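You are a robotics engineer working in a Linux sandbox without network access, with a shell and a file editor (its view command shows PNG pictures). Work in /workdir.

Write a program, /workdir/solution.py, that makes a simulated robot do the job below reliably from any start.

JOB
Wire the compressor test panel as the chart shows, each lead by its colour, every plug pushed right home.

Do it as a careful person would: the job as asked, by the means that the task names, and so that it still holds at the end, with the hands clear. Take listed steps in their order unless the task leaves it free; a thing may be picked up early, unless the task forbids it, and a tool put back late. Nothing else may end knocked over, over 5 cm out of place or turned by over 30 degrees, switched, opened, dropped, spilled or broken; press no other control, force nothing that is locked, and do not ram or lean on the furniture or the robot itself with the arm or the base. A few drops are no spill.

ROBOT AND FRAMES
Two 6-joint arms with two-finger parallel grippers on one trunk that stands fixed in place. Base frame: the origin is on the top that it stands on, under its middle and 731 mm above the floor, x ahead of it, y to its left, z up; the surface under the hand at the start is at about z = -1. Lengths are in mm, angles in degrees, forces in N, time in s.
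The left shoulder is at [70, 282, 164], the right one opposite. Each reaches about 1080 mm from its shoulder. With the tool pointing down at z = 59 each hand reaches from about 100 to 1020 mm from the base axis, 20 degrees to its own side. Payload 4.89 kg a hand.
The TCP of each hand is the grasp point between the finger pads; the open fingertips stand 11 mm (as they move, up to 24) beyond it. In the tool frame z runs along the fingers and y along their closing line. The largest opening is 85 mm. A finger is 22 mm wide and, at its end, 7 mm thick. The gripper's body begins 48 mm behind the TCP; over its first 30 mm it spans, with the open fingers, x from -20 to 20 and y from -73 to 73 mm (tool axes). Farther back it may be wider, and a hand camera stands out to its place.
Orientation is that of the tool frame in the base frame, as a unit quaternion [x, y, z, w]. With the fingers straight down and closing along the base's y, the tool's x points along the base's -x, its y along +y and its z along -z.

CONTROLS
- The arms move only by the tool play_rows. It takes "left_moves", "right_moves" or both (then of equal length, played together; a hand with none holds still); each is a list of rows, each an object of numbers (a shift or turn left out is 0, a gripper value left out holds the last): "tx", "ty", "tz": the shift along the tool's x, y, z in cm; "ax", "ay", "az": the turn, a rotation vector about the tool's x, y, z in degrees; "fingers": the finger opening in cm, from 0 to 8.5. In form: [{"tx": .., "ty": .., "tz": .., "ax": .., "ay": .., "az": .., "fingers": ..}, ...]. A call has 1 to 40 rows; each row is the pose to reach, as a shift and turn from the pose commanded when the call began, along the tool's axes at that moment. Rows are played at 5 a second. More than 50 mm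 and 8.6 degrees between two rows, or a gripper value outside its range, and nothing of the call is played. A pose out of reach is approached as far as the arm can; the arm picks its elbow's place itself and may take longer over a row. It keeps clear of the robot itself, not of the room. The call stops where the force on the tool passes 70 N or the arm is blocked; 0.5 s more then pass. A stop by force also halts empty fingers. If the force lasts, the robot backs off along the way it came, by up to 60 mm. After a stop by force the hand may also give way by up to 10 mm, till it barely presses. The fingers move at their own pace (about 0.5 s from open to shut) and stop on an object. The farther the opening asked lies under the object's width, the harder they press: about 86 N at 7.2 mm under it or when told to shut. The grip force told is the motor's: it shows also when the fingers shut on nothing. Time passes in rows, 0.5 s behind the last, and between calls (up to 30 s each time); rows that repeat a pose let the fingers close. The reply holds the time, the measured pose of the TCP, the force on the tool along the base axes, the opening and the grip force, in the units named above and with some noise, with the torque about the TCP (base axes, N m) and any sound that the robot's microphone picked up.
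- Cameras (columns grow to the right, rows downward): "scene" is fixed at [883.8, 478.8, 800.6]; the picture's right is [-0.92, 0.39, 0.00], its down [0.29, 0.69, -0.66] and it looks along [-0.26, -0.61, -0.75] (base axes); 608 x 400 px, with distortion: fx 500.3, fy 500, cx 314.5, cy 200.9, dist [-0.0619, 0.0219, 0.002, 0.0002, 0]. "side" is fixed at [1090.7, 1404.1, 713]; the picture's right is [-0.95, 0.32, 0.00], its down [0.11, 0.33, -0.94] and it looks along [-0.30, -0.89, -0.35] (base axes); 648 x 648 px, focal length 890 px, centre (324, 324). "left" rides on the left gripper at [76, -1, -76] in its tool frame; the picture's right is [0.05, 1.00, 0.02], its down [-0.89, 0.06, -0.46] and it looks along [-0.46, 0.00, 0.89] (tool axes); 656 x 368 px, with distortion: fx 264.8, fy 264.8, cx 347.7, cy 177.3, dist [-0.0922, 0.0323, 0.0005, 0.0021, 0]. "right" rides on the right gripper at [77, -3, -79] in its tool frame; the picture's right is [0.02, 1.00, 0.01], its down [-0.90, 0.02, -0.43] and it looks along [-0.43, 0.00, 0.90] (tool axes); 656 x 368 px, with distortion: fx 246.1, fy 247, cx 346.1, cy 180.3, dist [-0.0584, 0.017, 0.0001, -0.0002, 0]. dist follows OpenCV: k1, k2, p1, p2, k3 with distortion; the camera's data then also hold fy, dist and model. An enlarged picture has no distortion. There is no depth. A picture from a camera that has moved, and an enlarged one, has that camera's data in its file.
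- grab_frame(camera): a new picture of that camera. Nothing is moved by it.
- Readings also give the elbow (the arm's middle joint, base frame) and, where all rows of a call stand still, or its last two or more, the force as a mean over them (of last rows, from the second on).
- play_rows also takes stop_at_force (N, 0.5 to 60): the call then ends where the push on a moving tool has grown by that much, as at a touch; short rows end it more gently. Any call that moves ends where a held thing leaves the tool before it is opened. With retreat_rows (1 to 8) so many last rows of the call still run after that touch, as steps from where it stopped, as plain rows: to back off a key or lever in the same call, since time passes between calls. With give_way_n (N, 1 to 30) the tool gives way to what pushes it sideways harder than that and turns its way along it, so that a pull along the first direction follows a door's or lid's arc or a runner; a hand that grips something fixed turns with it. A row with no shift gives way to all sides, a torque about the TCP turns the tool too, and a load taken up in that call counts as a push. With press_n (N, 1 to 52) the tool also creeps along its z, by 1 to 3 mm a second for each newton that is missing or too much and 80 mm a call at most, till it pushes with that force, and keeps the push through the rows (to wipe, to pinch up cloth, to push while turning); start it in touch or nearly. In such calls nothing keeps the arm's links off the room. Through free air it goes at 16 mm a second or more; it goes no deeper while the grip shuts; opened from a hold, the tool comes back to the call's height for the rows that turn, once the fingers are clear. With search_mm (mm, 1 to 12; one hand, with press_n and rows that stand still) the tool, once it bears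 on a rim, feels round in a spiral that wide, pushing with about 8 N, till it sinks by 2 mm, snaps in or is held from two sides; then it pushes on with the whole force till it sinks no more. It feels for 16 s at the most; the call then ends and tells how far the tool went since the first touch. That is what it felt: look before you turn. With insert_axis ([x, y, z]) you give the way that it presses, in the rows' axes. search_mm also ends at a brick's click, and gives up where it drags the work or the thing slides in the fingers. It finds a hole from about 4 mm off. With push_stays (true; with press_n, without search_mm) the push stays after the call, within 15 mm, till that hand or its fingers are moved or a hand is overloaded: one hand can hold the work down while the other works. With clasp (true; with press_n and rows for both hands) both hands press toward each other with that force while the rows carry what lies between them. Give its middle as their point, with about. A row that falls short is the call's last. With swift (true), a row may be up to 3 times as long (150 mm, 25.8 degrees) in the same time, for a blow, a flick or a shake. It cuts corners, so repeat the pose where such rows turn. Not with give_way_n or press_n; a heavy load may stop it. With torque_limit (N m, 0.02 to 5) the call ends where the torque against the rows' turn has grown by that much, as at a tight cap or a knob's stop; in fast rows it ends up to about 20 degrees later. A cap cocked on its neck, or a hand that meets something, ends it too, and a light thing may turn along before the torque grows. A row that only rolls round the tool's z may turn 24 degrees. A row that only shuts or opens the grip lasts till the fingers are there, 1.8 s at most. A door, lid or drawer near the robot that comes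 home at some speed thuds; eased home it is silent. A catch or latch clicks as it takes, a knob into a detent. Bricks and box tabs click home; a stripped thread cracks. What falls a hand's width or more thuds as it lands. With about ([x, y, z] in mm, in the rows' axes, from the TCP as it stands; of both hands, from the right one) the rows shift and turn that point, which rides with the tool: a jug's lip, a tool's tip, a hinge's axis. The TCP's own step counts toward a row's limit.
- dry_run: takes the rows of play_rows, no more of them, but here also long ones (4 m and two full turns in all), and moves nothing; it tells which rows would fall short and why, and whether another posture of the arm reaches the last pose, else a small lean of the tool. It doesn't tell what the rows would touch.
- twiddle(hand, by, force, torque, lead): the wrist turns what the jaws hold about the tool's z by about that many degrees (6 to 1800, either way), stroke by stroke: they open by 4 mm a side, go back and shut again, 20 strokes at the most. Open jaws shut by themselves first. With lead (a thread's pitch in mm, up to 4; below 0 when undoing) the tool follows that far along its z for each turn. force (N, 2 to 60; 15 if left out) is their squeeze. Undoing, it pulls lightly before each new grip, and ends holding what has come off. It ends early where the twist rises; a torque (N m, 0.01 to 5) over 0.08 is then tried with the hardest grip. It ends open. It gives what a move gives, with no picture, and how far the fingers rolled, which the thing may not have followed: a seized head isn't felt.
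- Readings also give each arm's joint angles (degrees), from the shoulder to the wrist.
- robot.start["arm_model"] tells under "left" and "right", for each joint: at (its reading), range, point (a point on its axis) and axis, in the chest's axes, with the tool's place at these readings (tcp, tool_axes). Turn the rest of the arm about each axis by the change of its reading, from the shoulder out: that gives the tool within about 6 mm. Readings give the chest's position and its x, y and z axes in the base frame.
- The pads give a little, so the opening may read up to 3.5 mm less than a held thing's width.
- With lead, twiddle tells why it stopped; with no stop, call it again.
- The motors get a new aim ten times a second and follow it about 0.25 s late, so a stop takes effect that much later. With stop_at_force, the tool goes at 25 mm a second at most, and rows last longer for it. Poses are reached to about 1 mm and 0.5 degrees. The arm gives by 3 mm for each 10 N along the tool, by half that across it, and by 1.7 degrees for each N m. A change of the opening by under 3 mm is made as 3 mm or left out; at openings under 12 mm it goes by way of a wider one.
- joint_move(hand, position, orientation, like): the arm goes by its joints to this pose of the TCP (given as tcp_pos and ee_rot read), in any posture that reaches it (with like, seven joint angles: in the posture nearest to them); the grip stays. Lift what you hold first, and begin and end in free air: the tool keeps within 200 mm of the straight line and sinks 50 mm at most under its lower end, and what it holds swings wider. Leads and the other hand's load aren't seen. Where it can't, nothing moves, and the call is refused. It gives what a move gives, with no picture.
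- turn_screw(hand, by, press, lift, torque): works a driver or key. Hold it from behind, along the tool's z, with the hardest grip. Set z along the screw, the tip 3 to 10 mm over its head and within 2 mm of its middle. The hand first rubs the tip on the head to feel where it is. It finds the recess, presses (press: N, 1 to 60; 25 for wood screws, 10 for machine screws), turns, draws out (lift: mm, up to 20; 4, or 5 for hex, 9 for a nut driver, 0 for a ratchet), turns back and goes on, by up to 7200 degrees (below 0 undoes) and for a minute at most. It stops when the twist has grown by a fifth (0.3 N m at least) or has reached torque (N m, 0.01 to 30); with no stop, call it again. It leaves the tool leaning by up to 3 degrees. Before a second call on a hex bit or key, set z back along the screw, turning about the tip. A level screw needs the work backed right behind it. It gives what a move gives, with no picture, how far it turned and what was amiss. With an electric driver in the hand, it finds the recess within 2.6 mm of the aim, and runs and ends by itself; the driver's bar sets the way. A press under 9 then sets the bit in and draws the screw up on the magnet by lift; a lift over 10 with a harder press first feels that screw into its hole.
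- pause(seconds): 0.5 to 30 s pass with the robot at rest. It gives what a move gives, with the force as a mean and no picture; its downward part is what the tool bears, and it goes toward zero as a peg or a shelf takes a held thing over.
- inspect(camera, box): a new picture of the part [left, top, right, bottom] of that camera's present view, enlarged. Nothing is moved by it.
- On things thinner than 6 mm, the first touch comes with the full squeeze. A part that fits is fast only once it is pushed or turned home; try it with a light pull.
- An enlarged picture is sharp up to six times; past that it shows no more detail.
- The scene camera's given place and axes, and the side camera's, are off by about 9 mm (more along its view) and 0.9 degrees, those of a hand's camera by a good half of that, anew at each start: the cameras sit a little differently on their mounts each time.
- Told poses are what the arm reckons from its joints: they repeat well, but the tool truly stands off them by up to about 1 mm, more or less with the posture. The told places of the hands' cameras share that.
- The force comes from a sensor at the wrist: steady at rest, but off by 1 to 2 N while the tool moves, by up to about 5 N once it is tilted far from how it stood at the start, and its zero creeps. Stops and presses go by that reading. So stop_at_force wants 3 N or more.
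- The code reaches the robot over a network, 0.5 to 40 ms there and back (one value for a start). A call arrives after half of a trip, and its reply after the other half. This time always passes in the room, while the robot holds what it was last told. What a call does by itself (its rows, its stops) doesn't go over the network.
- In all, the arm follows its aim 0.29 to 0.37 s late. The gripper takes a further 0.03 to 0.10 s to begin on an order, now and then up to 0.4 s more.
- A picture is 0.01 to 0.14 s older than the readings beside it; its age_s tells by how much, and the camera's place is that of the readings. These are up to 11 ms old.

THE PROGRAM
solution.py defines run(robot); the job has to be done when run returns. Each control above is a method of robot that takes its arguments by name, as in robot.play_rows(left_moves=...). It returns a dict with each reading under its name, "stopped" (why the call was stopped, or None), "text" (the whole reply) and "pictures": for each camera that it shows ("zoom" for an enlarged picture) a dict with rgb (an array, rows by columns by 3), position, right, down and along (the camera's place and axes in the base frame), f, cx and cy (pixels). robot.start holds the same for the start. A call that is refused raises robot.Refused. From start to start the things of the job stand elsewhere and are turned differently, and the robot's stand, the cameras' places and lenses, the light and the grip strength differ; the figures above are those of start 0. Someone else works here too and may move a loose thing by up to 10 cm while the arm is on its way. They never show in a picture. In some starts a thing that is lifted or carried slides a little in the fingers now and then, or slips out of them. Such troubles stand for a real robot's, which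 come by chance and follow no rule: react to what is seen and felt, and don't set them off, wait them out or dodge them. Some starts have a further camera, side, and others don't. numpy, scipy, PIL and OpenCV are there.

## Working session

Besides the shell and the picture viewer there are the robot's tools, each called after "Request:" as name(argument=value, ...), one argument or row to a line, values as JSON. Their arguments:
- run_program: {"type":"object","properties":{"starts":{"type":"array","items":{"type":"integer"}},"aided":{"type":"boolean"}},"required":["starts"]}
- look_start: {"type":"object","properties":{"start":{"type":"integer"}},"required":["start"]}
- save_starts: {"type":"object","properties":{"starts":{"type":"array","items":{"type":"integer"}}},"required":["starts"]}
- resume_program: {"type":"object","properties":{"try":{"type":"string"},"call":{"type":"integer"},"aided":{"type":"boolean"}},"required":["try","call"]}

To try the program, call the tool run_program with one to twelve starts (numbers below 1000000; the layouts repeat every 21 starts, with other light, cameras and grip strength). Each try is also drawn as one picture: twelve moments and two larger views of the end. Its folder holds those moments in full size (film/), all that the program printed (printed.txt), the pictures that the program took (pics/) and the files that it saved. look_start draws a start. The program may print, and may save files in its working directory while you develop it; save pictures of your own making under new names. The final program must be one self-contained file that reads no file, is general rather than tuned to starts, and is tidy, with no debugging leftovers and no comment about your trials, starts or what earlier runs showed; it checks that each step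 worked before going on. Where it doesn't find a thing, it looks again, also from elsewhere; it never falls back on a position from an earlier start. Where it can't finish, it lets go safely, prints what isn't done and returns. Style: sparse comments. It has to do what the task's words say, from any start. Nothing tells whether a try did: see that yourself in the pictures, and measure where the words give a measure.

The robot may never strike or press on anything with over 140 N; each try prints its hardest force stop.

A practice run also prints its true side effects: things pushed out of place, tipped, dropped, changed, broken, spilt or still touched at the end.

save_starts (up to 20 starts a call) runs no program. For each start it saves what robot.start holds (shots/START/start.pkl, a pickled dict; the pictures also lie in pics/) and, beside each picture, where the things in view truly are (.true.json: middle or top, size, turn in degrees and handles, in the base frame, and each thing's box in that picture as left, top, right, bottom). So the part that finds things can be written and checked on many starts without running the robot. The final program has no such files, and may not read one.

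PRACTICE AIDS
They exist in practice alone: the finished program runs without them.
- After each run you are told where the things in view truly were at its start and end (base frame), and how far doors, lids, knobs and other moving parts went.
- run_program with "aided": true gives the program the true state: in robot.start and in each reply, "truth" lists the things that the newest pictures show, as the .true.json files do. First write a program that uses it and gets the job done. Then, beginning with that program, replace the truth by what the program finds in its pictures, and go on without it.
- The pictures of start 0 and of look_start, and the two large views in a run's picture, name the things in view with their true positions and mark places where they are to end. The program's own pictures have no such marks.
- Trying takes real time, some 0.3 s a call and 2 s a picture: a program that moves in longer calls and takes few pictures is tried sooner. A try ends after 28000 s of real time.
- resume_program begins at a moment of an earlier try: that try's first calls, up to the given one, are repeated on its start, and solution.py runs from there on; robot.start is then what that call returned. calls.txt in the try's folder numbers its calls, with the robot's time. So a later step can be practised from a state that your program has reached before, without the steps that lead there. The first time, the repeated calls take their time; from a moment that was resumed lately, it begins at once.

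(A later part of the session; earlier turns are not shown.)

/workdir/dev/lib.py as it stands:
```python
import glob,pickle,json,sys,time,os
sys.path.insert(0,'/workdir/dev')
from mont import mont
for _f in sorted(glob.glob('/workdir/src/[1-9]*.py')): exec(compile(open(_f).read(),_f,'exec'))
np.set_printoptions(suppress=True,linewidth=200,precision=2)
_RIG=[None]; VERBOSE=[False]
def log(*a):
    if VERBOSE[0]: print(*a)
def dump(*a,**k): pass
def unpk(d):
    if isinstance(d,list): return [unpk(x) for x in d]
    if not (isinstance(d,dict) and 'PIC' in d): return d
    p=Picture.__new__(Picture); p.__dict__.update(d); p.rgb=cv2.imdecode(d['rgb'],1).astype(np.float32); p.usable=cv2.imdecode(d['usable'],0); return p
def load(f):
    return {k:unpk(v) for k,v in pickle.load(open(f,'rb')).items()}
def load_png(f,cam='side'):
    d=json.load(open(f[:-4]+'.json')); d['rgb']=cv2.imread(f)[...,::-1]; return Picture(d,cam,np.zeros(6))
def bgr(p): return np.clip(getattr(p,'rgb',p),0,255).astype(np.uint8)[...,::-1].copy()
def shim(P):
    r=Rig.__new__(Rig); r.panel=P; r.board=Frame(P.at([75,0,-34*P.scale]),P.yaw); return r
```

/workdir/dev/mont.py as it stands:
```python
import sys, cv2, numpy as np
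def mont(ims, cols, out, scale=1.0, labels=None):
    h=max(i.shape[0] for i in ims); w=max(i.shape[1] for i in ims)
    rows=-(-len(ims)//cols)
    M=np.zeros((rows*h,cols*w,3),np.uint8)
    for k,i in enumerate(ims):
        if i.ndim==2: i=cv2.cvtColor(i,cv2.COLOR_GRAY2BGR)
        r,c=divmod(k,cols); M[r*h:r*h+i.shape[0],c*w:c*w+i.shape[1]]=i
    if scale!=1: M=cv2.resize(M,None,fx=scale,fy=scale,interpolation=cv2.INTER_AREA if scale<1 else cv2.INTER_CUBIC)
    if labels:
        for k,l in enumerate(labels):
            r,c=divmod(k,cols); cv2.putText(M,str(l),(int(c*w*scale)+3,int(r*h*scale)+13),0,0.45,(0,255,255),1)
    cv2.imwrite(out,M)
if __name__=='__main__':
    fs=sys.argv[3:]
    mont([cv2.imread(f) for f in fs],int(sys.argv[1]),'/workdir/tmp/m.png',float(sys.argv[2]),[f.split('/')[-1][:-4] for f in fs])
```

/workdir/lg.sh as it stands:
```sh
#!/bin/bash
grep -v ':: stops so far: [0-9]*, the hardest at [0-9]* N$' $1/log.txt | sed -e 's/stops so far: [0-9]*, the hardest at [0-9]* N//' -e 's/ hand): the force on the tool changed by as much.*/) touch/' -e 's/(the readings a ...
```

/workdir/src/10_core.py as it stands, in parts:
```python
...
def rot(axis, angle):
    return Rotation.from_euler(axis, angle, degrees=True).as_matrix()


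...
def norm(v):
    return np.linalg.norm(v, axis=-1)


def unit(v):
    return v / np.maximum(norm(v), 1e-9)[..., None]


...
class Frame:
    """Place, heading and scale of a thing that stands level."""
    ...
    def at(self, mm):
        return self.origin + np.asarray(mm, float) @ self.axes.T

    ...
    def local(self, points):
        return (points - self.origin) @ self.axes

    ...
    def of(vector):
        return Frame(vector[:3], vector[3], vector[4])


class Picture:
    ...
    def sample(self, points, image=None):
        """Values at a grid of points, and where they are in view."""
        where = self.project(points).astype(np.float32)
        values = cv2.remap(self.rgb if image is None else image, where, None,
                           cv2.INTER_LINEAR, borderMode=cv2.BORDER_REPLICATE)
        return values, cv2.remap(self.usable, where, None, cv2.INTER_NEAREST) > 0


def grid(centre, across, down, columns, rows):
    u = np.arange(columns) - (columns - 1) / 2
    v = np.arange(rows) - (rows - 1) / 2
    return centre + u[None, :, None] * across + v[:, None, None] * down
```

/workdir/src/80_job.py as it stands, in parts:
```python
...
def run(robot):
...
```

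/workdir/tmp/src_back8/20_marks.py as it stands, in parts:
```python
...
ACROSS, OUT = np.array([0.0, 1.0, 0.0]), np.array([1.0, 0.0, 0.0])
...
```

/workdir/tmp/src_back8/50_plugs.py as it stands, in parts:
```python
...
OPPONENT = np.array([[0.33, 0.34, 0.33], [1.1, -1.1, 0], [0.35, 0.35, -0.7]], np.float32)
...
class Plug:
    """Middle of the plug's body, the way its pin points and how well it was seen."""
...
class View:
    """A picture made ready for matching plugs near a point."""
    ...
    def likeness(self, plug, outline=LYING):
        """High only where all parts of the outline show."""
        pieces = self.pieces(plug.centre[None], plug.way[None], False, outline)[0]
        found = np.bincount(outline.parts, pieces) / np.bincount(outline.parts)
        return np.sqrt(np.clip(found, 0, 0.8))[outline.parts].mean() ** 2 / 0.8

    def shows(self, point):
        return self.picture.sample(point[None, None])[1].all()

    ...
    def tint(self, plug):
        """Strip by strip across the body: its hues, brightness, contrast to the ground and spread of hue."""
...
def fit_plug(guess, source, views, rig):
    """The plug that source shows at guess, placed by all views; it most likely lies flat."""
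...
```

View /workdir/runs/046_start162/film.png

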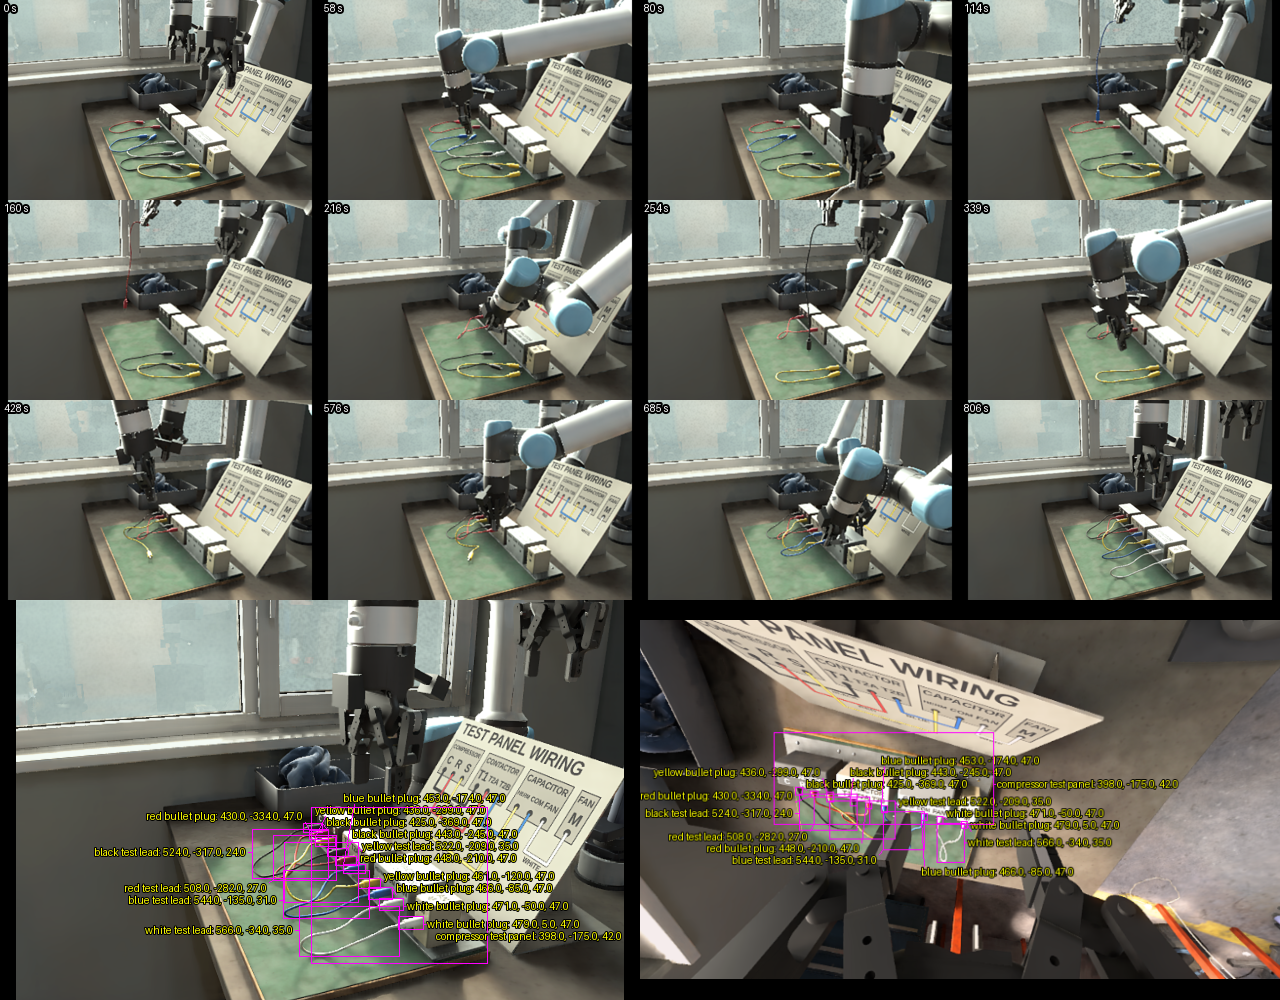

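```bash
cd /workdir && ./lg.sh runs/046_start162 230 | awk '$1>=320 && $1<=600' | grep -v " push "; ls runs/046_start162/film; ls runs/046_start162/pics | tail -8
```

```text
321.7 :: heard: snap
327.4 seat FAN yellow 0.28 -0.56
327.4 loose whi0.88(79,456,-44,5) yel0.88(32,156,-36,-9) whi0.86(94,411,-47,68) blu0.85(80,348,-46,-23) blu0.84(85,299,-47,32) yel0.84(45,186,-36,4)
327.4 grasp 595 yellow left 2 60.0 60.0 [ 45 186 -36] 0 plug 16.39 [-3 0 1] 20.59
339.9 close [('yellow', 0.91, 0), ('yellow', 0.88, 0), ('yellow', 0.88, 31), ('yellow', 0.34, 8), ('yellow', 0.9, 0), ('yellow', 0.91, 0), ('yellow', 0.87, 31), ('yellow', 0.35, 8)]
339.9 grasp 592 yellow left 2 60.0 60.0 [ 45 186 -36] 0 plug 13.66 [-3 0 0] 20.59
346.1 shut 10.25 [0. 0.4 0.8]
346.1 hoist 156 156 0 False [[0, 0], [0, 0], [0, 0], [0, 0], [0, 0], [0, 0]]
366.7 back [-1.15 0.1 0.02] [-2.93 -0.03 0. ] [-38 -32 -11]
366.7 held 0.8 [-0.17 0. -0.91] 0.89 [-8 9 -1]
370.9 :: heard: snap
373.9 way 1 14 [ 33.34 500. 25.19 500. 17.76]
377.8 seat S yellow 0.7 0.67
377.8 loose yel0.88(126,42,-35,-99) whi0.88(80,457,-45,4) whi0.84(94,411,-47,68) blu0.84(80,348,-46,-23) blu0.82(86,300,-47,31) ~yel0.59(183,-106,-37,171)
377.8 grasp 166 yellow left 6 None 60.0 [126 42 -35] 8 plug 15.9 [-107 8 -2] 20.59
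393.0 close [('white', 0.88, 0), ('white', 0.88, 0), ('white', 0.32, 10), ('white', 0.88, 0), ('white', 0.88, 0), ('white', 0.33, 10)]
393.0 FAILED a yellow plug is not where it was seen
398.2 seat S yellow 0.69 0.56
398.2 loose whi0.92(80,457,-45,-3) whi0.86(94,412,-47,68) blu0.84(86,300,-47,31) blu0.79(80,348,-46,-22) yel0.70(126,42,-35,-99)
398.2 grasp 190 yellow left 6 None 60.0 [126 42 -35] 0 plug 18.5 [-108 0 0] 20.6
412.2 close [('white', 0.87, 1), ('white', 0.87, 1), ('white', 0.32, 10), ('white', 0.87, 1), ('white', 0.88, 1), ('white', 0.33, 10)]
412.2 FAILED a yellow plug is not where it was seen
417.4 seat S yellow 0.68 0.53
417.4 loose whi0.90(80,455,-43,5) blu0.86(80,348,-46,-24) blu0.85(86,299,-47,31) whi0.84(94,411,-47,68) yel0.50(158,-99,-8,168)
428.1 loose whi0.90(80,455,-43,5) blu0.86(85,299,-46,31) whi0.85(125,43,-32,-99) ~whi0.80(94,410,-44,68) blu0.80(80,347,-45,-23)
450.1 loose whi0.87(126,42,-34,-100) whi0.85(80,457,-45,-1) blu0.82(86,299,-47,31) ~whi0.80(94,410,-46,68) blu0.78(80,347,-45,-23)
450.1 grasp 316 white left 8 210.0 210.0 [126 42 -34] 0 plug 11.31 [-108 0 0] 20.6
483.0 close [('white', 0.86, 0), ('white', 0.87, 0), ('white', 0.31, 9), ('white', 0.87, 0), ('white', 0.87, 0), ('white', 0.31, 9)]
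483.0 grasp 311 white left 8 210.0 210.0 [126 42 -35] 0 plug 6.32 [-108 -1 0] 20.6
489.1 shut 10.25 [-0.2 0.2 0.8]
489.1 hoist 457 457 0 True [[0, 0], [0, 0], [0, 0], [0, 0], [0, 0], [0, 0]]
499.4 :: stopped in row 10 (left) touch
499.4 caught [-2. -4.3 -1.3] [ -2.85 153.5 142.66 36.64 0.48 0.04]
501.2 FAILED a lead is caught
510.8 loose whi0.91(80,455,-43,-3) blu0.85(86,299,-47,31) whi0.85(94,410,-47,68) blu0.84(80,347,-46,-23) ~bla0.50(106,-94,-34,63) yel0.43(128,54,-34,-123)
521.8 loose whi0.91(80,455,-43,-3) blu0.86(86,299,-47,31) whi0.82(94,410,-46,68) blu0.82(80,347,-46,-23) yel0.39(127,53,-34,-122)
544.3 loose whi0.85(80,456,-45,-1) blu0.83(86,299,-47,31) whi0.82(94,410,-47,68) blu0.81(80,347,-46,-23) yel0.39(127,53,-33,-123)
544.3 grasp 425 yellow left 6 None 60.0 [127 53 -33] 0 plug 98.57 [-151 -2 5] 27.2
577.1 close [('yellow', 0.89, 0), ('yellow', 0.88, 0), ('yellow', 0.5, 6), ('yellow', 0.91, 0), ('yellow', 0.86, 0), ('yellow', 0.3, 9)]
577.1 grasp 243 yellow left 6 None 60.0 [127 54 -33] 0 plug 96.87 [-151 -1 3] 27.2
583.4 shut 10.25 [0.2 0.4 1.3]
593.8 back [-0.08 0.66 0.51] [-0.89 0.58 -1.1 ] [51 19 -2]
593.8 held 0.69 [1.31 0. 0.95] -0.81 [ -8 -29 4]
599.1 :: heard: snap
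00_0s.png
01_58s.png
02_80s.png
03_114s.png
04_160s.png
05_216s.png
06_254s.png
07_339s.png
08_428s.png
09_576s.png
10_685s.png
11_806s.png
421_zoom.json
421_zoom.png
422_zoom.json
422_zoom.png
423_zoom.json
423_zoom.png
424_zoom.json
424_zoom.png
```

```bash
cd /workdir && cat src/50_plugs.py; cd dev; python - <<'EOF'
import glob,pickle
for f in sorted(glob.glob('/workdir/runs/046_start162/d*.pkl')):
    d=pickle.load(open(f,'rb'))
    if 370<d['time']<600: print(f[-18:],d['time'],len(d.get('views',[])))
EOF
```

```text
# ---------------------------------------------------------------- the plugs

BODY, PIN, GIRTH, CORD = 22.5, 7.8, 10.0, 2.9
OPPONENT = np.array([[0.33, 0.34, 0.33], [1.1, -1.1, 0], [0.35, 0.35, -0.7]], np.float32)
HUES = {"red": (0.93, 0.37, 0.36), "yellow": (0.0, 1.0, 0.22), "blue": (-0.45, -0.9, 0.21)}


class Outline:
    """Mirrored strokes, as points along the plug's axis, across it and away from the eye."""

    def __init__(self, *strokes):
        strokes = [np.multiply(stroke, (1, side, 1)) for stroke in strokes for side in (-1, 1)]
        self.ends = np.concatenate([np.repeat(stroke, 2, 0)[1:-1] for stroke in strokes])
        self.parts = np.repeat(range(len(strokes)), [len(stroke) - 1 for stroke in strokes])

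    def seen(self, project, eye, centres, ways, scale):
        """Middles and doubled directions of the pieces in a picture, for each plug."""
        sight = eye - centres
        across = unit(np.cross(ways, sight))
        behind = np.cross(ways, across) * np.sign(np.sum(ways * sight, -1, keepdims=True))
        ends = project(centres[:, None] + self.ends * scale @ np.stack([ways, across, behind], 1))
        x, y = unit(ends[:, 1::2] - ends[:, ::2]).transpose(2, 0, 1)
        return (ends[:, 1::2] + ends[:, ::2]) / 2, np.stack([x * x - y * y, 2 * x * y], -1)


def arc(along, radius, angles):
    return [(along, radius * np.cos(a), radius * np.sin(a)) for a in np.radians(angles)]


def flank(start, end, pieces):
    return np.linspace((*start, 0), (*end, 0), pieces + 1)


PLUG_ENDS = (arc(18.95, 1.25, (90, 35)) + [(17.1, 2.1, 0)], flank((17.1, 2.1), (12.5, 2.1), 2),
             arc(11.25, 5.1, (62, 45, 22)), arc(-10.9, 4.8, (-20, -36, -48)), flank((-12, 3.2), (-17.8, 2.25), 3))
LYING = Outline(*PLUG_ENDS, flank((10.8, 5.1), (-10.4, 5.1), 8), flank((-18.5, CORD / 2), (-26, CORD / 2), 3))
PLUG_NOSE = (flank((11.25, 5.1), (7.5, 5.1), 2), arc(11.25, 5.1, (-20, -40, -58, -75, -90)),
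             arc(11.25, 2.1, (-30, -90)))
HELD, SILHOUETTE = Outline(*PLUG_ENDS, *PLUG_NOSE), Outline(*PLUG_ENDS, PLUG_NOSE[0])
CABLE = Outline(flank((4, CORD / 2), (-4, CORD / 2), 4))


class Plug:
    """Middle of the plug's body, the way its pin points and how well it was seen."""

    def __init__(self, colour, centre, way, score=0.0):
        self.colour, self.centre, self.way, self.score = colour, centre, way, score

    def at(self, along):
        return self.centre + np.multiply.outer(along, self.way)


def sharp_edges(rgb, sigma):
    """Direction of sharp edges as a doubled angle, about 1 long; soft shadows count for little."""
    fine = blur(cv2.transform(np.log(rgb + 30), OPPONENT), sigma)
    band = fine - 0.9 * blur(fine, 2.5 * sigma)
    gx, gy = (cv2.Sobel(band, -1, dx, 1 - dx, scale=sigma / 8) for dx in (1, 0))
    xx, yy, xy = (cv2.transform(a * b, np.ones((1, 3))) for a, b in ((gx, gx), (gy, gy), (gx, gy)))
    energy = xx + yy
    level = 0.6 * energy + 0.8 * blur(energy, 2.2 * sigma) + 5 * np.median(energy[::4, ::4]) + 2e-5
    return np.dstack([(yy - xx) / level, -2 * xy / level])


class View:
    """A picture made ready for matching plugs near a point."""

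    def __init__(self, picture, point, scale):
        self.picture, self.scale, self.eye = picture, scale, picture.pose()[0]
        self.density = picture.focal[0] / norm(self.eye - point)
        self.sharp = sharp_edges(picture.rgb, max(0.8, 0.25 * self.density))
        self.soft = 1.5 * blur(self.sharp, 0.8 * self.density)
        self.busy = np.clip(4 * norm(self.soft) - 0.8, 0, 1)

    def pieces(self, centres, ways, soft=False, outline=LYING):
        pixels, directions = outline.seen(self.picture.project, self.eye, centres, ways, self.scale)
        found = cv2.remap(self.soft if soft else self.sharp, pixels.astype(np.float32), None, cv2.INTER_LINEAR)
        return np.einsum("nki,nki->nk", found, directions)

    def likeness(self, plug, outline=LYING):
        """High only where all parts of the outline show."""
        pieces = self.pieces(plug.centre[None], plug.way[None], False, outline)[0]
        found = np.bincount(outline.parts, pieces) / np.bincount(outline.parts)
        return np.sqrt(np.clip(found, 0, 0.8))[outline.parts].mean() ** 2 / 0.8

    def shows(self, point):
        return self.picture.sample(point[None, None])[1].all()

    def search(self, middle, half, step=1.2, least=0.25):
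        """Likely plugs that lie level within half of the middle."""
        size, rim = 2 * int((half + 36) / step) + 1, int(36 / step)
        rgb, seen = self.picture.sample(grid(middle, OUT * step / 2, ACROSS * step / 2, 2 * size, 2 * size),
                                        blur(self.picture.rgb, 0.2 * step * self.density))
        if seen.mean() < 0.1:
            return []
        edges = cv2.resize(blur(sharp_edges(rgb, 0.8) * seen[..., None], 0.8), (size, size),
                           interpolation=cv2.INTER_AREA)

        def flatten(points):
            rays = points - self.eye
            return ((self.eye - middle) + rays * (middle[2] - self.eye[2]) / rays[..., 2:])[..., :2] / step + rim

        ways = turn(np.outer(np.arange(0, 360, 7.5), UP)) @ OUT
        scores = []
        for pixels, directions in zip(*LYING.seen(flatten, self.eye, middle + 0 * ways, ways, self.scale)):
            template = np.zeros((2 * rim + 1, 2 * rim + 1, 2), np.float32)
            np.add.at(template, tuple(np.clip(np.rint(pixels), 0, 2 * rim).astype(int).T[::-1]), directions)
            scores.append(cv2.matchTemplate(edges, template, cv2.TM_CCORR) / len(pixels))
        best = np.max(scores, 0)
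        peaks = np.argwhere((best > least) & (best == cv2.dilate(best, np.ones((9, 9)))))
        return [Plug(None, middle + (np.array([u, v, 0]) - (size // 2 - rim) * (1 - UP)) * step,
                     ways[np.argmax([s[v, u] for s in scores])], best[v, u]) for v, u in peaks]

    def tint(self, plug):
        """Strip by strip across the body: its hues, brightness, contrast to the ground and spread of hue."""
        across = unit(np.cross(plug.way, self.eye - plug.centre)) * self.scale
        body, ground = (np.log(self.picture.sample(points)[0] + 30) @ OPPONENT.T for points in
                        (grid(plug.centre, 0.9 * across, plug.way * self.scale, 11, 19),
                         grid(plug.centre, 3 * across, 3 * plug.way, 17, 21)))
        body, ground = np.median(body, 0), np.median(ground, (0, 1))
        spread = norm((body - np.median(body, 0))[:, 1:]) * np.exp(body[:, 0])
        return np.c_[body[:, 1:] @ np.array(list(HUES.values())).T[:2], body[:, 0] - 0.5 * ground[0] - 2.8,
                     norm((body - ground) * [0.12, 1, 1]), spread]


def name_colour(tint):
    """The colour of a plug with this tint, and the share of its width that has it."""
    hues, (brightness, contrast, spread) = tint[:, :3], tint[:, 3:].T
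    # Bright plugs keep their hue only at the rims; dark ones take on the hue of their neighbours.
    strength = np.sort(hues + 0.2 * np.minimum(brightness, 0)[:, None], 0)[-2:].mean(0)
    colour = list(HUES)[strength.argmax()]
    bright = np.clip(0.5 + 6 * brightness, 0, 1)
    if strength.max() > HUES[colour][2]:
        return colour, np.clip(hues[:, strength.argmax()] / HUES[colour][2] * 2.3 - 1, bright, 1).mean()
    if np.median(brightness) > 0:
        return "white", bright.mean()
    return "black", np.clip(contrast / 0.045, 0, 1).mean() * np.interp(spread.mean(), (5, 13), (1, 0.4))


def judge(plug, views):
    """The plug with its colour and score, from the views that show it."""
    likeness = np.array([view.likeness(plug) for view in views])
    colour, filled = name_colour(np.average([view.tint(plug) for view in views], 0, likeness ** 4 + 1e-9))
    score = (0.75 * likeness.max() + 0.25 * likeness.mean()) * min(0.3 + 0.8 * filled, 1)
    return Plug(colour, plug.centre, plug.way, score)


def agreement(views, centres, ways, soft=False, outline=LYING):
    return sum(np.maximum(view.pieces(centres, ways, soft, outline).mean(1), 0) ** 2 for view in views)


def climb(score, start, spread, rounds, count=160):
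    """The values near start with the highest score, by sampling ever closer to the best."""
    random, best = np.random.default_rng(0), np.array(start, float)
    shape = np.diag(spread)
    for _ in range(rounds):
        trials = np.r_[[best], best + random.normal(size=(count, len(shape))) @ shape]
        scores = score(trials)
        order = np.argsort(-scores)
        shape = np.r_[0.35 * shape[-24:], (trials[order[:12]] - trials[order[:4]].mean(0)) / 3.5]
        best = trials[order[0]]
    return best, scores.max()


def lowered(rig, point):
    """Middle of a plug that lies on the ground under the point."""
    return np.r_[point[:2], rig.ground(point) + GIRTH / 2 * rig.panel.scale]


def lying_at(rig, x, y):
    return lowered(rig, rig.panel.at([x, y, 0]))


def fit_plug(guess, source, views, rig):
    """The plug that source shows at guess, placed by all views; it most likely lies flat."""
    views = [view for view in views if view is source or view.shows(guess.centre)]
    ray = (source.eye - guess.centre) / (source.eye - guess.centre)[2]
    across = np.cross(UP, guess.way)
    rest = (lowered(rig, guess.centre) - guess.centre)[2]

    def plugs(v, facing):
        return (guess.centre + v[:, :3] @ [guess.way, across, ray],
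                facing * unit(guess.way + v[:, 3:] @ [across, ray]))

    def score(v, soft=False, facing=1):
        doubt = ((v[:, 2] - rest) / 5) ** 2 + (v[:, 4] / 0.2) ** 2
        return agreement(views, *plugs(v, facing), soft) - 0.1 * doubt / (1 + doubt) - 0.0005 * doubt

    trials = np.array([(0, 0, rest + rise, 0, tilt) for rise in np.arange(-12, 44, 1.5)
                       for tilt in np.arange(-0.6, 0.61, 0.15)])
    rough, _ = climb(lambda v: score(v, True), trials[score(trials, True).argmax()], (1.2, 0.8, 1.5, 0.06, 0.1), 3)
    fits = [(*climb(lambda v: score(v, False, facing), rough, (0.6, 0.3, 0.7, 0.025, 0.06), 4), facing)
            for facing in (1, -1)]
    values, _, facing = max(fits, key=lambda fit: fit[1])
    centres, ways = plugs(values[None], facing)
    plug = judge(Plug(None, centres[0], ways[0]), views)
    sunk = rig.ground(plug.centre, -4) + GIRTH / 2 * rig.panel.scale - plug.centre[2]
    plug.centre = plug.centre + ray * max(sunk - 1, 0)
    return plug


def overlap(a, b):
    along = np.linspace(-13, 13, 7)
    return norm(a.at(along)[:, None] - b.at(1.5 * along)).min() < 8


def find_plugs(views, rig, known):
    """Loose plugs in front of the panel, best seen first, leaving out the known ones."""
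    guesses = [(guess, view) for view in views for x in (50, 190) for y in range(-380, 461, 140)
               for guess in view.search(lying_at(rig, x, y), 80)]
    for guess, view in guesses:
        guess.score *= 0.6 + name_colour(view.tint(guess))[1]
    plugs = []
    for guess, view in sorted(guesses, key=lambda pair: -pair[0].score):
        ray = unit(guess.centre - view.eye)
        hidden = panel_distance(guess.centre - np.outer(np.arange(0, 150, 8), ray), rig.panel).min() == 0
        if not hidden and len(plugs) < 30 and all(norm(np.cross(plug.centre - view.eye, ray)) > 4 + 14 * plug.score
                                                  for plug in plugs + known):
            plugs.append(fit_plug(guess, view, views, rig))
    kept = []
    for plug in sorted(plugs, key=lambda plug: -plug.score):
        if plug.score > 0.36 and not any(overlap(plug, other) for other in kept + known):
            kept.append(plug)
    return kept


def close_plug(views, rig, plug, known):
    """What close views show of the plug, leaving out the known ones."""
    found = [Plug(plug.colour, plug.centre, plug.way)]
    for view, middle in zip(views, (lowered(rig, plug.centre), plug.centre)):
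        guesses = sorted(view.search(middle, 25, 1.0), key=lambda guess: -guess.score)
        found += [fit_plug(guess, view, views, rig) for guess in [plug] + guesses[:3]]
    log('  close', [(p.colour, round(float(p.score), 2), int(norm(p.centre - plug.centre))) for p in found if p.score > 0.3])  #D
    return max((p for p in found if p.colour == plug.colour and not any(overlap(p, other) for other in known)),
               key=lambda p: (p.score > 0.45, p.score - norm((p.centre - plug.centre)[:2]) / 50))


def guess_cable(rig, plug):
    """Pieces of cable that may lie behind a plug, the straight one first."""
    ways = turn(np.outer((0, 45, -45), UP)) @ unit(plug.way * [1, 1, 0])
    return [Plug(plug.colour, lowered(rig, plug.at(-20) - length * way), way, sure)
            for way, length, sure in zip(ways, (30, 45, 45), (1, -1, -1))]


def trace_cable(views, plug, scale):
    """Short pieces of the cable behind a plug, each described like a plug; the score is how sure it is."""
    def hues(end, ways):
        points = end - ways[:, None] * np.array([[3], [6], [9]])
        rgb = np.hstack([view.picture.sample(points)[0] for view in views])
        return np.log(rgb + 30) @ OPPONENT.T * [0.4, 1, 1]

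    pieces, end, way, sure = [], plug.at(-18 * scale), plug.way, 1.0
    bends = np.array(list(itertools.product(np.arange(-0.8, 0.81, 0.05), np.arange(-0.3, 0.31, 0.1))))
    own = np.median(hues(plug.at(-14 * scale), way[None]), (0, 1))
    for _ in range(6):
        ways = unit(way + bends @ [np.cross(UP, way), UP])
        scores = (agreement(views, end - 4.5 * ways, ways, False, CABLE)
                  - 4 * np.clip(norm(hues(end, ways) - own) - 0.1, 0, 0.25).mean(1))
        best = np.argmax(scores - bends ** 2 @ [0.6, 2])
        way, sure = ways[best], sure * np.interp(scores[best], (-0.3, 0.3), (0.5, 1))
        pieces.append(Plug(plug.colour, end - 4.5 * way, unit(way * [1, 1, 0]), sure))
        end = end - 9 * way
    return pieces


def occupied(views, points):
    """Near 1 where every view that shows a point has an edge there."""
    samples = [view.picture.sample(points, view.busy) for view in views]
    least = np.min([np.where(seen, busy, np.inf) for busy, seen in samples], 0)
    return np.where(np.isfinite(least), least, 0)


def seated_plug(views, panel, socket):
    """What the views show of a plug in this socket, and the gap between its body and the face."""
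    def plugs(v):
        ways = unit(np.c_[-np.ones(len(v)), v[:, 3:]])
        noses = v[:, :3] + ACROSS * SOCKET_Y[socket] * panel.scale
        return panel.at(noses - ways * BODY * panel.scale / 2), ways @ panel.axes.T

    def score(v):
        return agreement(views, *plugs(v)) - 0.01 * np.sum((v / (6, 0.7, 0.4, 0.06, 0.06)) ** 2, 1)

    trials = np.array([(gap, y, 0, 0, 0) for gap in np.arange(-1, 10, 0.4) for y in (-0.7, 0, 0.7)])
    views = [view for view in views if view.shows(plugs(trials)[0][0])] or views
    values, _ = climb(score, trials[score(trials).argmax()], (0.7, 0.4, 0.3, 0.03, 0.03), 4)
    centres, ways = plugs(values[None])
    return judge(Plug(None, centres[0], ways[0]), views), values[0]


def held_plug(view, pose, held):
    """The plug between the fingers, in the tool's frame, as the hand's own camera sees it."""
    axes = tool_axes(pose)
    sight = unit((view.eye - pose[:3]) @ axes - held.centre)
    normal = np.cross(held.way, ACROSS)

    def plugs(v):
        return (held.centre + v[:, :3] @ [np.cross(ACROSS, sight), ACROSS, sight],
                unit(held.way + v[:, 3:] @ [ACROSS, normal]))

    def score(v, soft=False):
        centres, ways = plugs(v)
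        doubt = np.sum((v / (8, 1.5, 4, 0.06, 0.5)) ** 2, 1)
        return agreement([view], pose[:3] + centres @ axes.T, ways @ axes.T, soft, HELD) - 0.02 * doubt

    trials = np.array([(x, y, 0, 0, tilt) for x in np.arange(-12, 12.1, 0.75) for y in np.arange(-1.8, 1.9, 0.6)
                       for tilt in np.arange(-0.6, 0.61, 0.1)])
    rough = score(trials, True)
    starts = {rough.argmax(), np.argmax(rough - trials[:, 4] ** 2 - (trials[:, 0] / 15) ** 2)}
    values, _ = max((climb(score, trials[k], (0.6, 0.4, 1.5, 0.02, 0.06), 7) for k in starts), key=lambda fit: fit[1])
    centres, ways = plugs(values[None])
    seen = Plug(None, pose[:3] + axes @ centres[0], axes @ ways[0])
    likeness = max(view.likeness(seen, outline) for outline in (HELD, SILHOUETTE))
    unsure_depth = values[2] * 9 / (9 + values[2] ** 2 + values[0] ** 2)
    centre = centres[0] - unsure_depth * sight
    return Plug(held.colour, centre * [1, 0, 1], unit(ways[0] * [1, 0, 1]), likeness)
62/d021_survey.pkl 377.8 5
162/d022_hover.pkl 393.0 2
62/d023_survey.pkl 398.2 5
162/d024_hover.pkl 412.2 2
62/d025_survey.pkl 417.4 5
62/d026_survey.pkl 428.1 6
62/d027_survey.pkl 450.1 6
162/d028_hover.pkl 483.0 2
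62/d029_survey.pkl 510.8 5
62/d030_survey.pkl 521.8 6
62/d031_survey.pkl 544.3 6
162/d032_hover.pkl 577.1 2
t162/d033_held.pkl 593.8 1
```

```bash
cd /workdir/dev && cat show.py t_tint.py t_col2.py | head -90; python show.py 046_start162 2 1 021_survey:0 022_hover:1 026_survey:0 028_hover:1 029_survey:0 032_hover:1
```

```text
from lib import *
# show.py run cols scale name:idx ...
run,cols,scale=sys.argv[1],int(sys.argv[2]),float(sys.argv[3])
ims=[];lab=[]
for a in sys.argv[4:]:
    n,_,i=a.partition(':')
    for f in sorted(glob.glob(f'/workdir/runs/{run}/d*{n}*.pkl')):
        d=load(f)
        for k,v in enumerate(d['views']):
            if i=='' or str(k) in i.split(','):
                im=bgr(v); im=cv2.resize(im,(656,int(im.shape[0]*656/im.shape[1])),interpolation=cv2.INTER_AREA)[:400]
                ims.append(im); lab.append(os.path.basename(f)[:-4]+' '+v.camera)
print(len(ims), v.size)
mont(ims,cols,'/workdir/tmp/m.png',scale,lab)
from t_det import *
def one(f):
    d=load(f); P=Frame.of(d['panel']); out=[]
    T=truths(d['views'])
    if not T: return []
    if 'plug' in d: d['mids']=[d['plug']['centre']]*2; T=[q for q in T if norm(q.centre-d['mids'][0])<45]
    if 'mids' not in d: d['mids']=[P.at([80,0,-34])+ACROSS*(v.told_eye[1]-P.origin[1]) for v in d['views']]
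    vs=[View(v,m,P.scale) for v,m in zip(d['views'],d['mids'])]
    for q in T:
        us=[v for v in vs if v.shows(q.centre)]
        if not us: continue
        p=fit_plug(q,us[0],us,shim(P))
        L=np.array([v.likeness(p) for v in us])
        if L.max()<0.42 or norm(p.centre-q.centre)>4: continue
        out.append((f.split('/')[-2]+'/'+f.split('/')[-1][:8],q.colour,P.local(q.centre),L,[v.tint(p) for v in us]))
    return out
if __name__=='__main__':
    fs=[f for a in sys.argv[1:] for f in sorted(glob.glob(f'/workdir/runs/{a}*survey.pkl'))[::2]+sorted(glob.glob(f'/workdir/runs/{a}*hover.pkl'))]
    R=[x for r in Pool(2).imap(one,fs) for x in r]
    pickle.dump(R,open('/workdir/tmp/tints.pkl','wb'))
from lib import *
rows=pickle.load(open('/workdir/tmp/cols.pkl','rb'))
D=dict(red=unit(np.array([1,.4])),yellow=np.array([0,1.]),blue=unit(np.array([-1,-1.])))
for c in D:
    for cc in (c,'white','black'):
        v=sorted((round(float(np.percentile((np.log(r[4].reshape(-1,3)+30)@OPPONENT.T)[:,1:]@D[c],80)),2),r[0],r[1][0]) for r in rows if r[2]==cc)
        print(c,cc,v[:7] if cc==c else v[-3:])
        if c==cc=='yellow': w=v
seen=[]
for _,s,c in w:
    if (s,c) not in seen: seen.append((s,c))
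mont([cv2.imread(glob.glob(f'/workdir/shots/{s}/pics/*_{c}*t.png')[0]) for s,c in seen[:6]],3,'/workdir/tmp/m.png',1,seen[:6])
6 [656 373]
```

View /workdir/tmp/m.png

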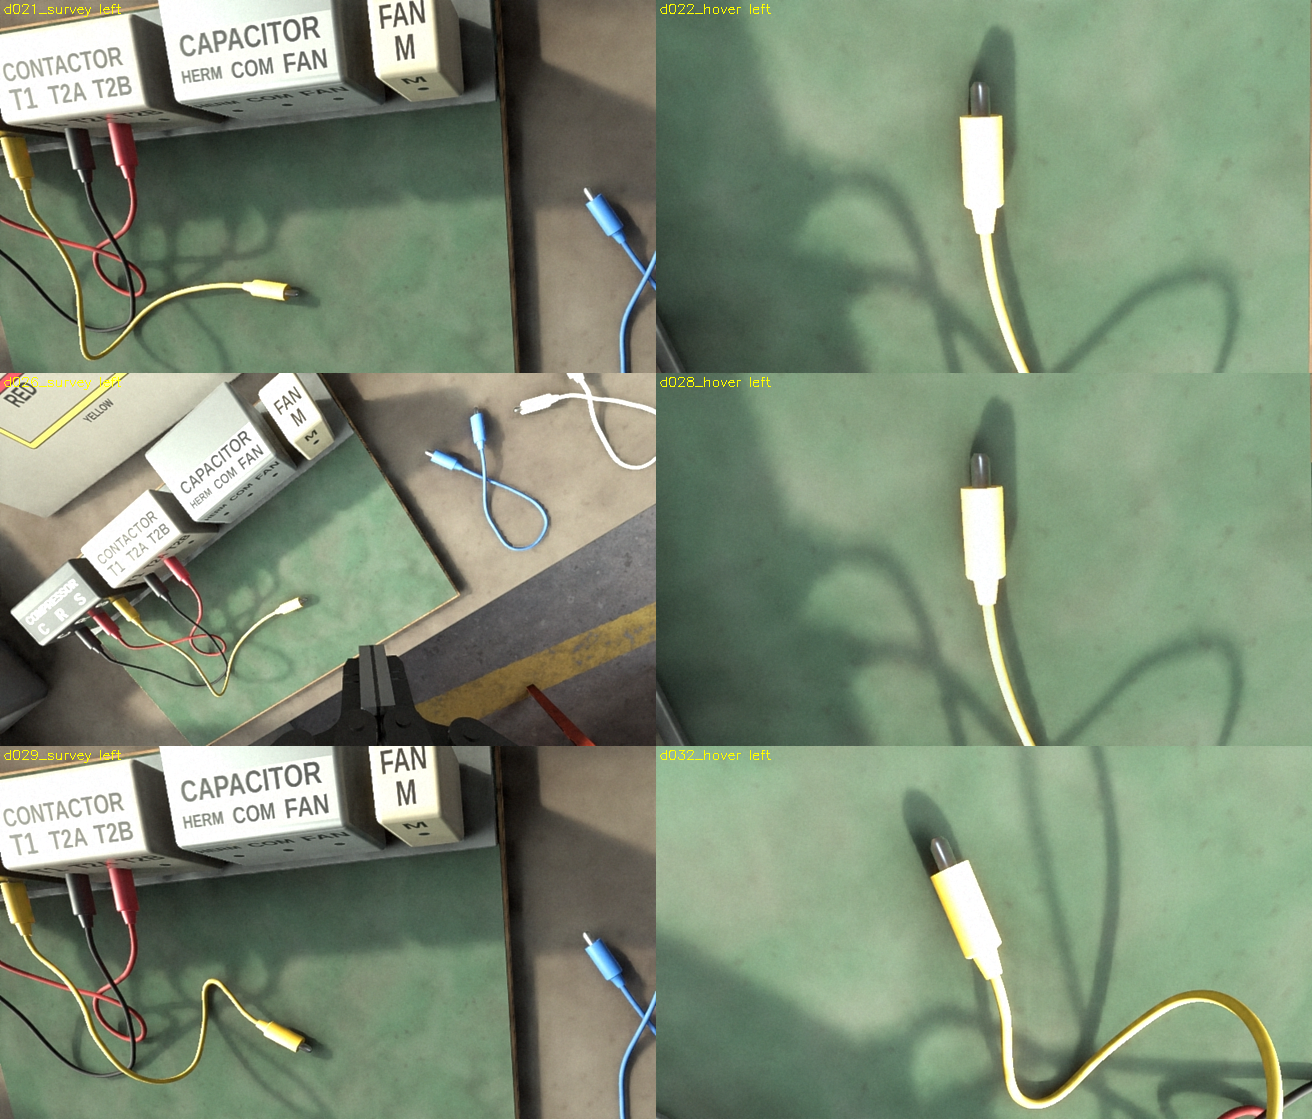

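```bash
cd /workdir && cd dev && cat > t_glare.py <<'EOF'
from lib import *
import re
from multiprocessing import Pool
cv2.setNumThreads(1)
def fine(v,p):
    across=unit(np.cross(p.way,v.eye-p.centre))*v.scale
    return v.picture.sample(grid(p.centre,0.3*across,p.way*v.scale,49,61))[0].astype(np.uint8)
def one(run):
    out=[]; lines=open(run+'/log.txt').read().splitlines()
    for f in sorted(glob.glob(run+'/d*_survey.pkl'))[::2]+sorted(glob.glob(run+'/d*_hover.pkl'))+(sorted(glob.glob(run+'/d*_survey.pkl'))[1::2] if '162' in run else []):
        raw=pickle.load(open(f,'rb')); P=Frame.of(raw['panel'])
        if 'plug' in raw:
            q=raw['plug']
            if q['colour'] not in('white','yellow'): continue
            T=[Plug(q['colour'],q['centre'],q['way'])]; mids=[q['centre']]*2
        else:
            l=next((l for l in lines if ' loose' in l and float(l.split()[0])>=raw['time']-0.05),'')
            T=[Plug(dict(whi='white',yel='yellow')[c],P.at([float(x),float(y),float(z)]),P.axes@rot('z',float(a))@-OUT) for c,s,x,y,z,a in re.findall(r'(whi|yel)(\d\.\d+)\((-?\d+),(-?\d+),(-?\d+),(-?\d+)\)',l) if float(s)>0.68]
            mids=raw['mids']
        if not T: continue
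        vs=[View(unpk(v),m,P.scale) for v,m in zip(raw['views'],mids)]
        for q in T:
            us=[v for v in vs if v.shows(q.centre)]
            if not us: continue
            p=fit_plug(q,us[0],us,shim(P))
            L=np.array([v.likeness(p) for v in us])
            if L.max()<0.5 or norm(p.centre-q.centre)>5: continue
            out.append((run.split('/')[-1]+'/'+f.split('/')[-1][:8],q.colour,P.local(q.centre),L,[v.tint(p) for v in us],[fine(v,p) for v in us]))
    return out
if __name__=='__main__':
    runs=[r for r in sorted(glob.glob('/workdir/runs/03[5-9]_*')+glob.glob('/workdir/runs/04[1236]_*')) if os.path.exists(r+'/d002_survey.pkl')]
    R=[x for r in Pool(2).imap(one,runs) for x in r]
    pickle.dump(R,open('/workdir/tmp/glare.pkl','wb')); print(len(runs),len(R))
EOF
time python t_glare.py
```

```text
78 1938
real	1m19.351s
user	2m23.208s
sys	0m4.044s
```

```bash
cd /workdir/dev && cat > t_glare2.py <<'EOF'
from lib import *
R=pickle.load(open('/workdir/tmp/glare.pkl','rb'))
rows=[]
for name,c,at,L,T,F in R:
    if '162' in name and norm(at[:2]-[126,45])<15: c='yellow'
    for l,t,f in zip(L,T,F):
        if l<0.45: continue
        old=np.sort(t[:,1]+0.2*np.minimum(t[:,3],0))[-2:].mean()
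        g=np.log(f.astype(float)+30)@OPPONENT.T
        body=np.median(g[21:40],0)
        fine=body[6:43,2]
        sat=(f[21:40,9:40].max(2)>245).mean()
        rows.append((c,old,fine.max(),np.convolve(fine,[.5,.5],'valid').max(),sat,l,name,f,np.median(g[:, [0,1,47,48],2])))
for c,s in (('yellow',1),('white',-1)):
    rs=sorted([r for r in rows if r[0]==c],key=lambda r:s*r[1]); print(c,len(rs))
    for r in rs[:16]: print('  old %.2f fine %.2f %.2f sat %.2f like %.2f %s'%r[1:7],'ground %.2f'%r[8])
    globals()[c]=rs[:16]
rs=sorted([r for r in rows if r[0]=='white' and r[4]>0.5],key=lambda r:-r[2]); print('burnt white',len(rs))
for r in rs[:16]: print('  old %.2f fine %.2f %.2f sat %.2f like %.2f %s'%r[1:7],'ground %.2f'%r[8])
cv2.imwrite('/workdir/tmp/m.png',cv2.resize(np.vstack([np.hstack([r[7] for r in x[:16]]) for x in (yellow,white,rs)])[...,::-1],None,fx=2,fy=3,interpolation=cv2.INTER_NEAREST))
EOF
python t_glare2.py
```

```text
yellow 2629
  old 0.10 fine 0.31 0.31 sat 1.00 like 0.88 046_start162/d022_hov ground 0.10
  old 0.11 fine 0.31 0.28 sat 1.00 like 0.85 046_start162/d024_hov ground 0.09
  old 0.11 fine 0.27 0.25 sat 0.99 like 0.79 046_start162/d027_sur ground 0.10
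  old 0.12 fine 0.20 0.19 sat 0.16 like 0.74 046_start162/d027_sur ground 0.12
  old 0.12 fine 0.20 0.19 sat 0.06 like 0.72 046_start162/d027_sur ground 0.11
  old 0.13 fine 0.33 0.31 sat 1.00 like 0.86 046_start162/d028_hov ground 0.10
  old 0.13 fine 0.25 0.24 sat 0.96 like 0.85 046_start162/d027_sur ground 0.10
  old 0.13 fine 0.30 0.29 sat 1.00 like 0.84 046_start162/d022_hov ground 0.09
  old 0.15 fine 0.34 0.32 sat 1.00 like 0.88 046_start162/d024_hov ground 0.10
  old 0.15 fine 0.30 0.29 sat 1.00 like 0.85 046_start162/d028_hov ground 0.09
  old 0.20 fine 0.40 0.38 sat 0.00 like 0.78 039_start101/d012_sur ground 0.13
  old 0.20 fine 0.40 0.39 sat 0.00 like 0.85 039_start101/d002_sur ground 0.14
  old 0.20 fine 0.38 0.37 sat 0.00 like 0.84 039_start101/d019_sur ground 0.13
  old 0.21 fine 0.31 0.30 sat 0.00 like 0.88 043_start136/d018_sur ground 0.06
  old 0.21 fine 0.30 0.30 sat 0.00 like 0.83 043_start136/d012_sur ground 0.06
  old 0.23 fine 0.30 0.30 sat 0.00 like 0.89 043_start136/d006_sur ground 0.06
white 2483
  old 0.11 fine 0.14 0.13 sat 0.33 like 0.74 041_start108/d007_sur ground 0.07
  old 0.11 fine 0.15 0.13 sat 0.21 like 0.85 041_start108/d012_sur ground 0.08
  old 0.11 fine 0.15 0.14 sat 0.46 like 0.80 042_start108/d002_sur ground 0.07
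  old 0.11 fine 0.12 0.11 sat 0.36 like 0.73 041_start108/d007_sur ground 0.08
  old 0.11 fine 0.15 0.13 sat 0.47 like 0.82 041_start108/d002_sur ground 0.07
  old 0.11 fine 0.14 0.13 sat 0.03 like 0.87 042_start108/d010_sur ground 0.08
  old 0.11 fine 0.12 0.12 sat 0.40 like 0.89 041_start108/d002_sur ground 0.07
  old 0.11 fine 0.15 0.14 sat 0.38 like 0.90 042_start108/d010_sur ground 0.07
  old 0.11 fine 0.13 0.12 sat 0.39 like 0.84 042_start108/d002_sur ground 0.07
  old 0.10 fine 0.14 0.13 sat 0.00 like 0.81 042_start108/d002_sur ground 0.07
  old 0.10 fine 0.13 0.13 sat 0.00 like 0.80 041_start108/d002_sur ground 0.07
  old 0.10 fine 0.12 0.12 sat 0.14 like 0.91 041_start108/d007_sur ground 0.07
  old 0.10 fine 0.13 0.13 sat 0.13 like 0.85 041_start108/d012_sur ground 0.07
  old 0.10 fine 0.12 0.12 sat 0.00 like 0.91 042_start108/d002_sur ground 0.07
  old 0.10 fine 0.14 0.14 sat 0.01 like 0.75 042_start108/d005_sur ground 0.06
  old 0.10 fine 0.13 0.12 sat 0.00 like 0.89 041_start108/d012_sur ground 0.07
burnt white 1442
  old 0.07 fine 0.17 0.14 sat 0.67 like 0.88 043_start139/d031_hov ground 0.12
  old 0.05 fine 0.15 0.14 sat 1.00 like 0.88 039_start101/d003_hov ground 0.12
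  old 0.02 fine 0.13 0.11 sat 1.00 like 0.87 039_start101/d003_hov ground 0.12
  old 0.07 fine 0.13 0.12 sat 0.80 like 0.96 043_start139/d017_hov ground 0.04
  old 0.08 fine 0.13 0.11 sat 0.66 like 0.88 043_start139/d017_hov ground 0.04
  old 0.10 fine 0.12 0.11 sat 0.79 like 0.86 041_start119/d007_hov ground 0.07
  old 0.02 fine 0.12 0.08 sat 0.79 like 0.87 037_start61/d031_hov ground 0.10
  old 0.07 fine 0.12 0.11 sat 0.92 like 0.83 043_start139/d030_sur ground 0.12
  old 0.10 fine 0.12 0.11 sat 0.69 like 0.93 041_start119/d007_hov ground 0.07
  old 0.01 fine 0.12 0.10 sat 1.00 like 0.91 046_start162/d041_hov ground 0.11
  old 0.07 fine 0.12 0.11 sat 0.90 like 0.92 041_start119/d002_sur ground 0.09
  old 0.07 fine 0.12 0.11 sat 0.98 like 0.87 041_start119/d010_hov ground 0.09
  old 0.07 fine 0.12 0.10 sat 0.84 like 0.81 043_start139/d030_sur ground 0.12
  old 0.06 fine 0.12 0.11 sat 0.52 like 0.87 039_start105/d031_hov ground 0.08
  old 0.07 fine 0.12 0.11 sat 0.90 like 0.94 041_start119/d002_sur ground 0.09
  old 0.07 fine 0.12 0.11 sat 0.90 like 0.98 041_start119/d002_sur ground 0.08
```

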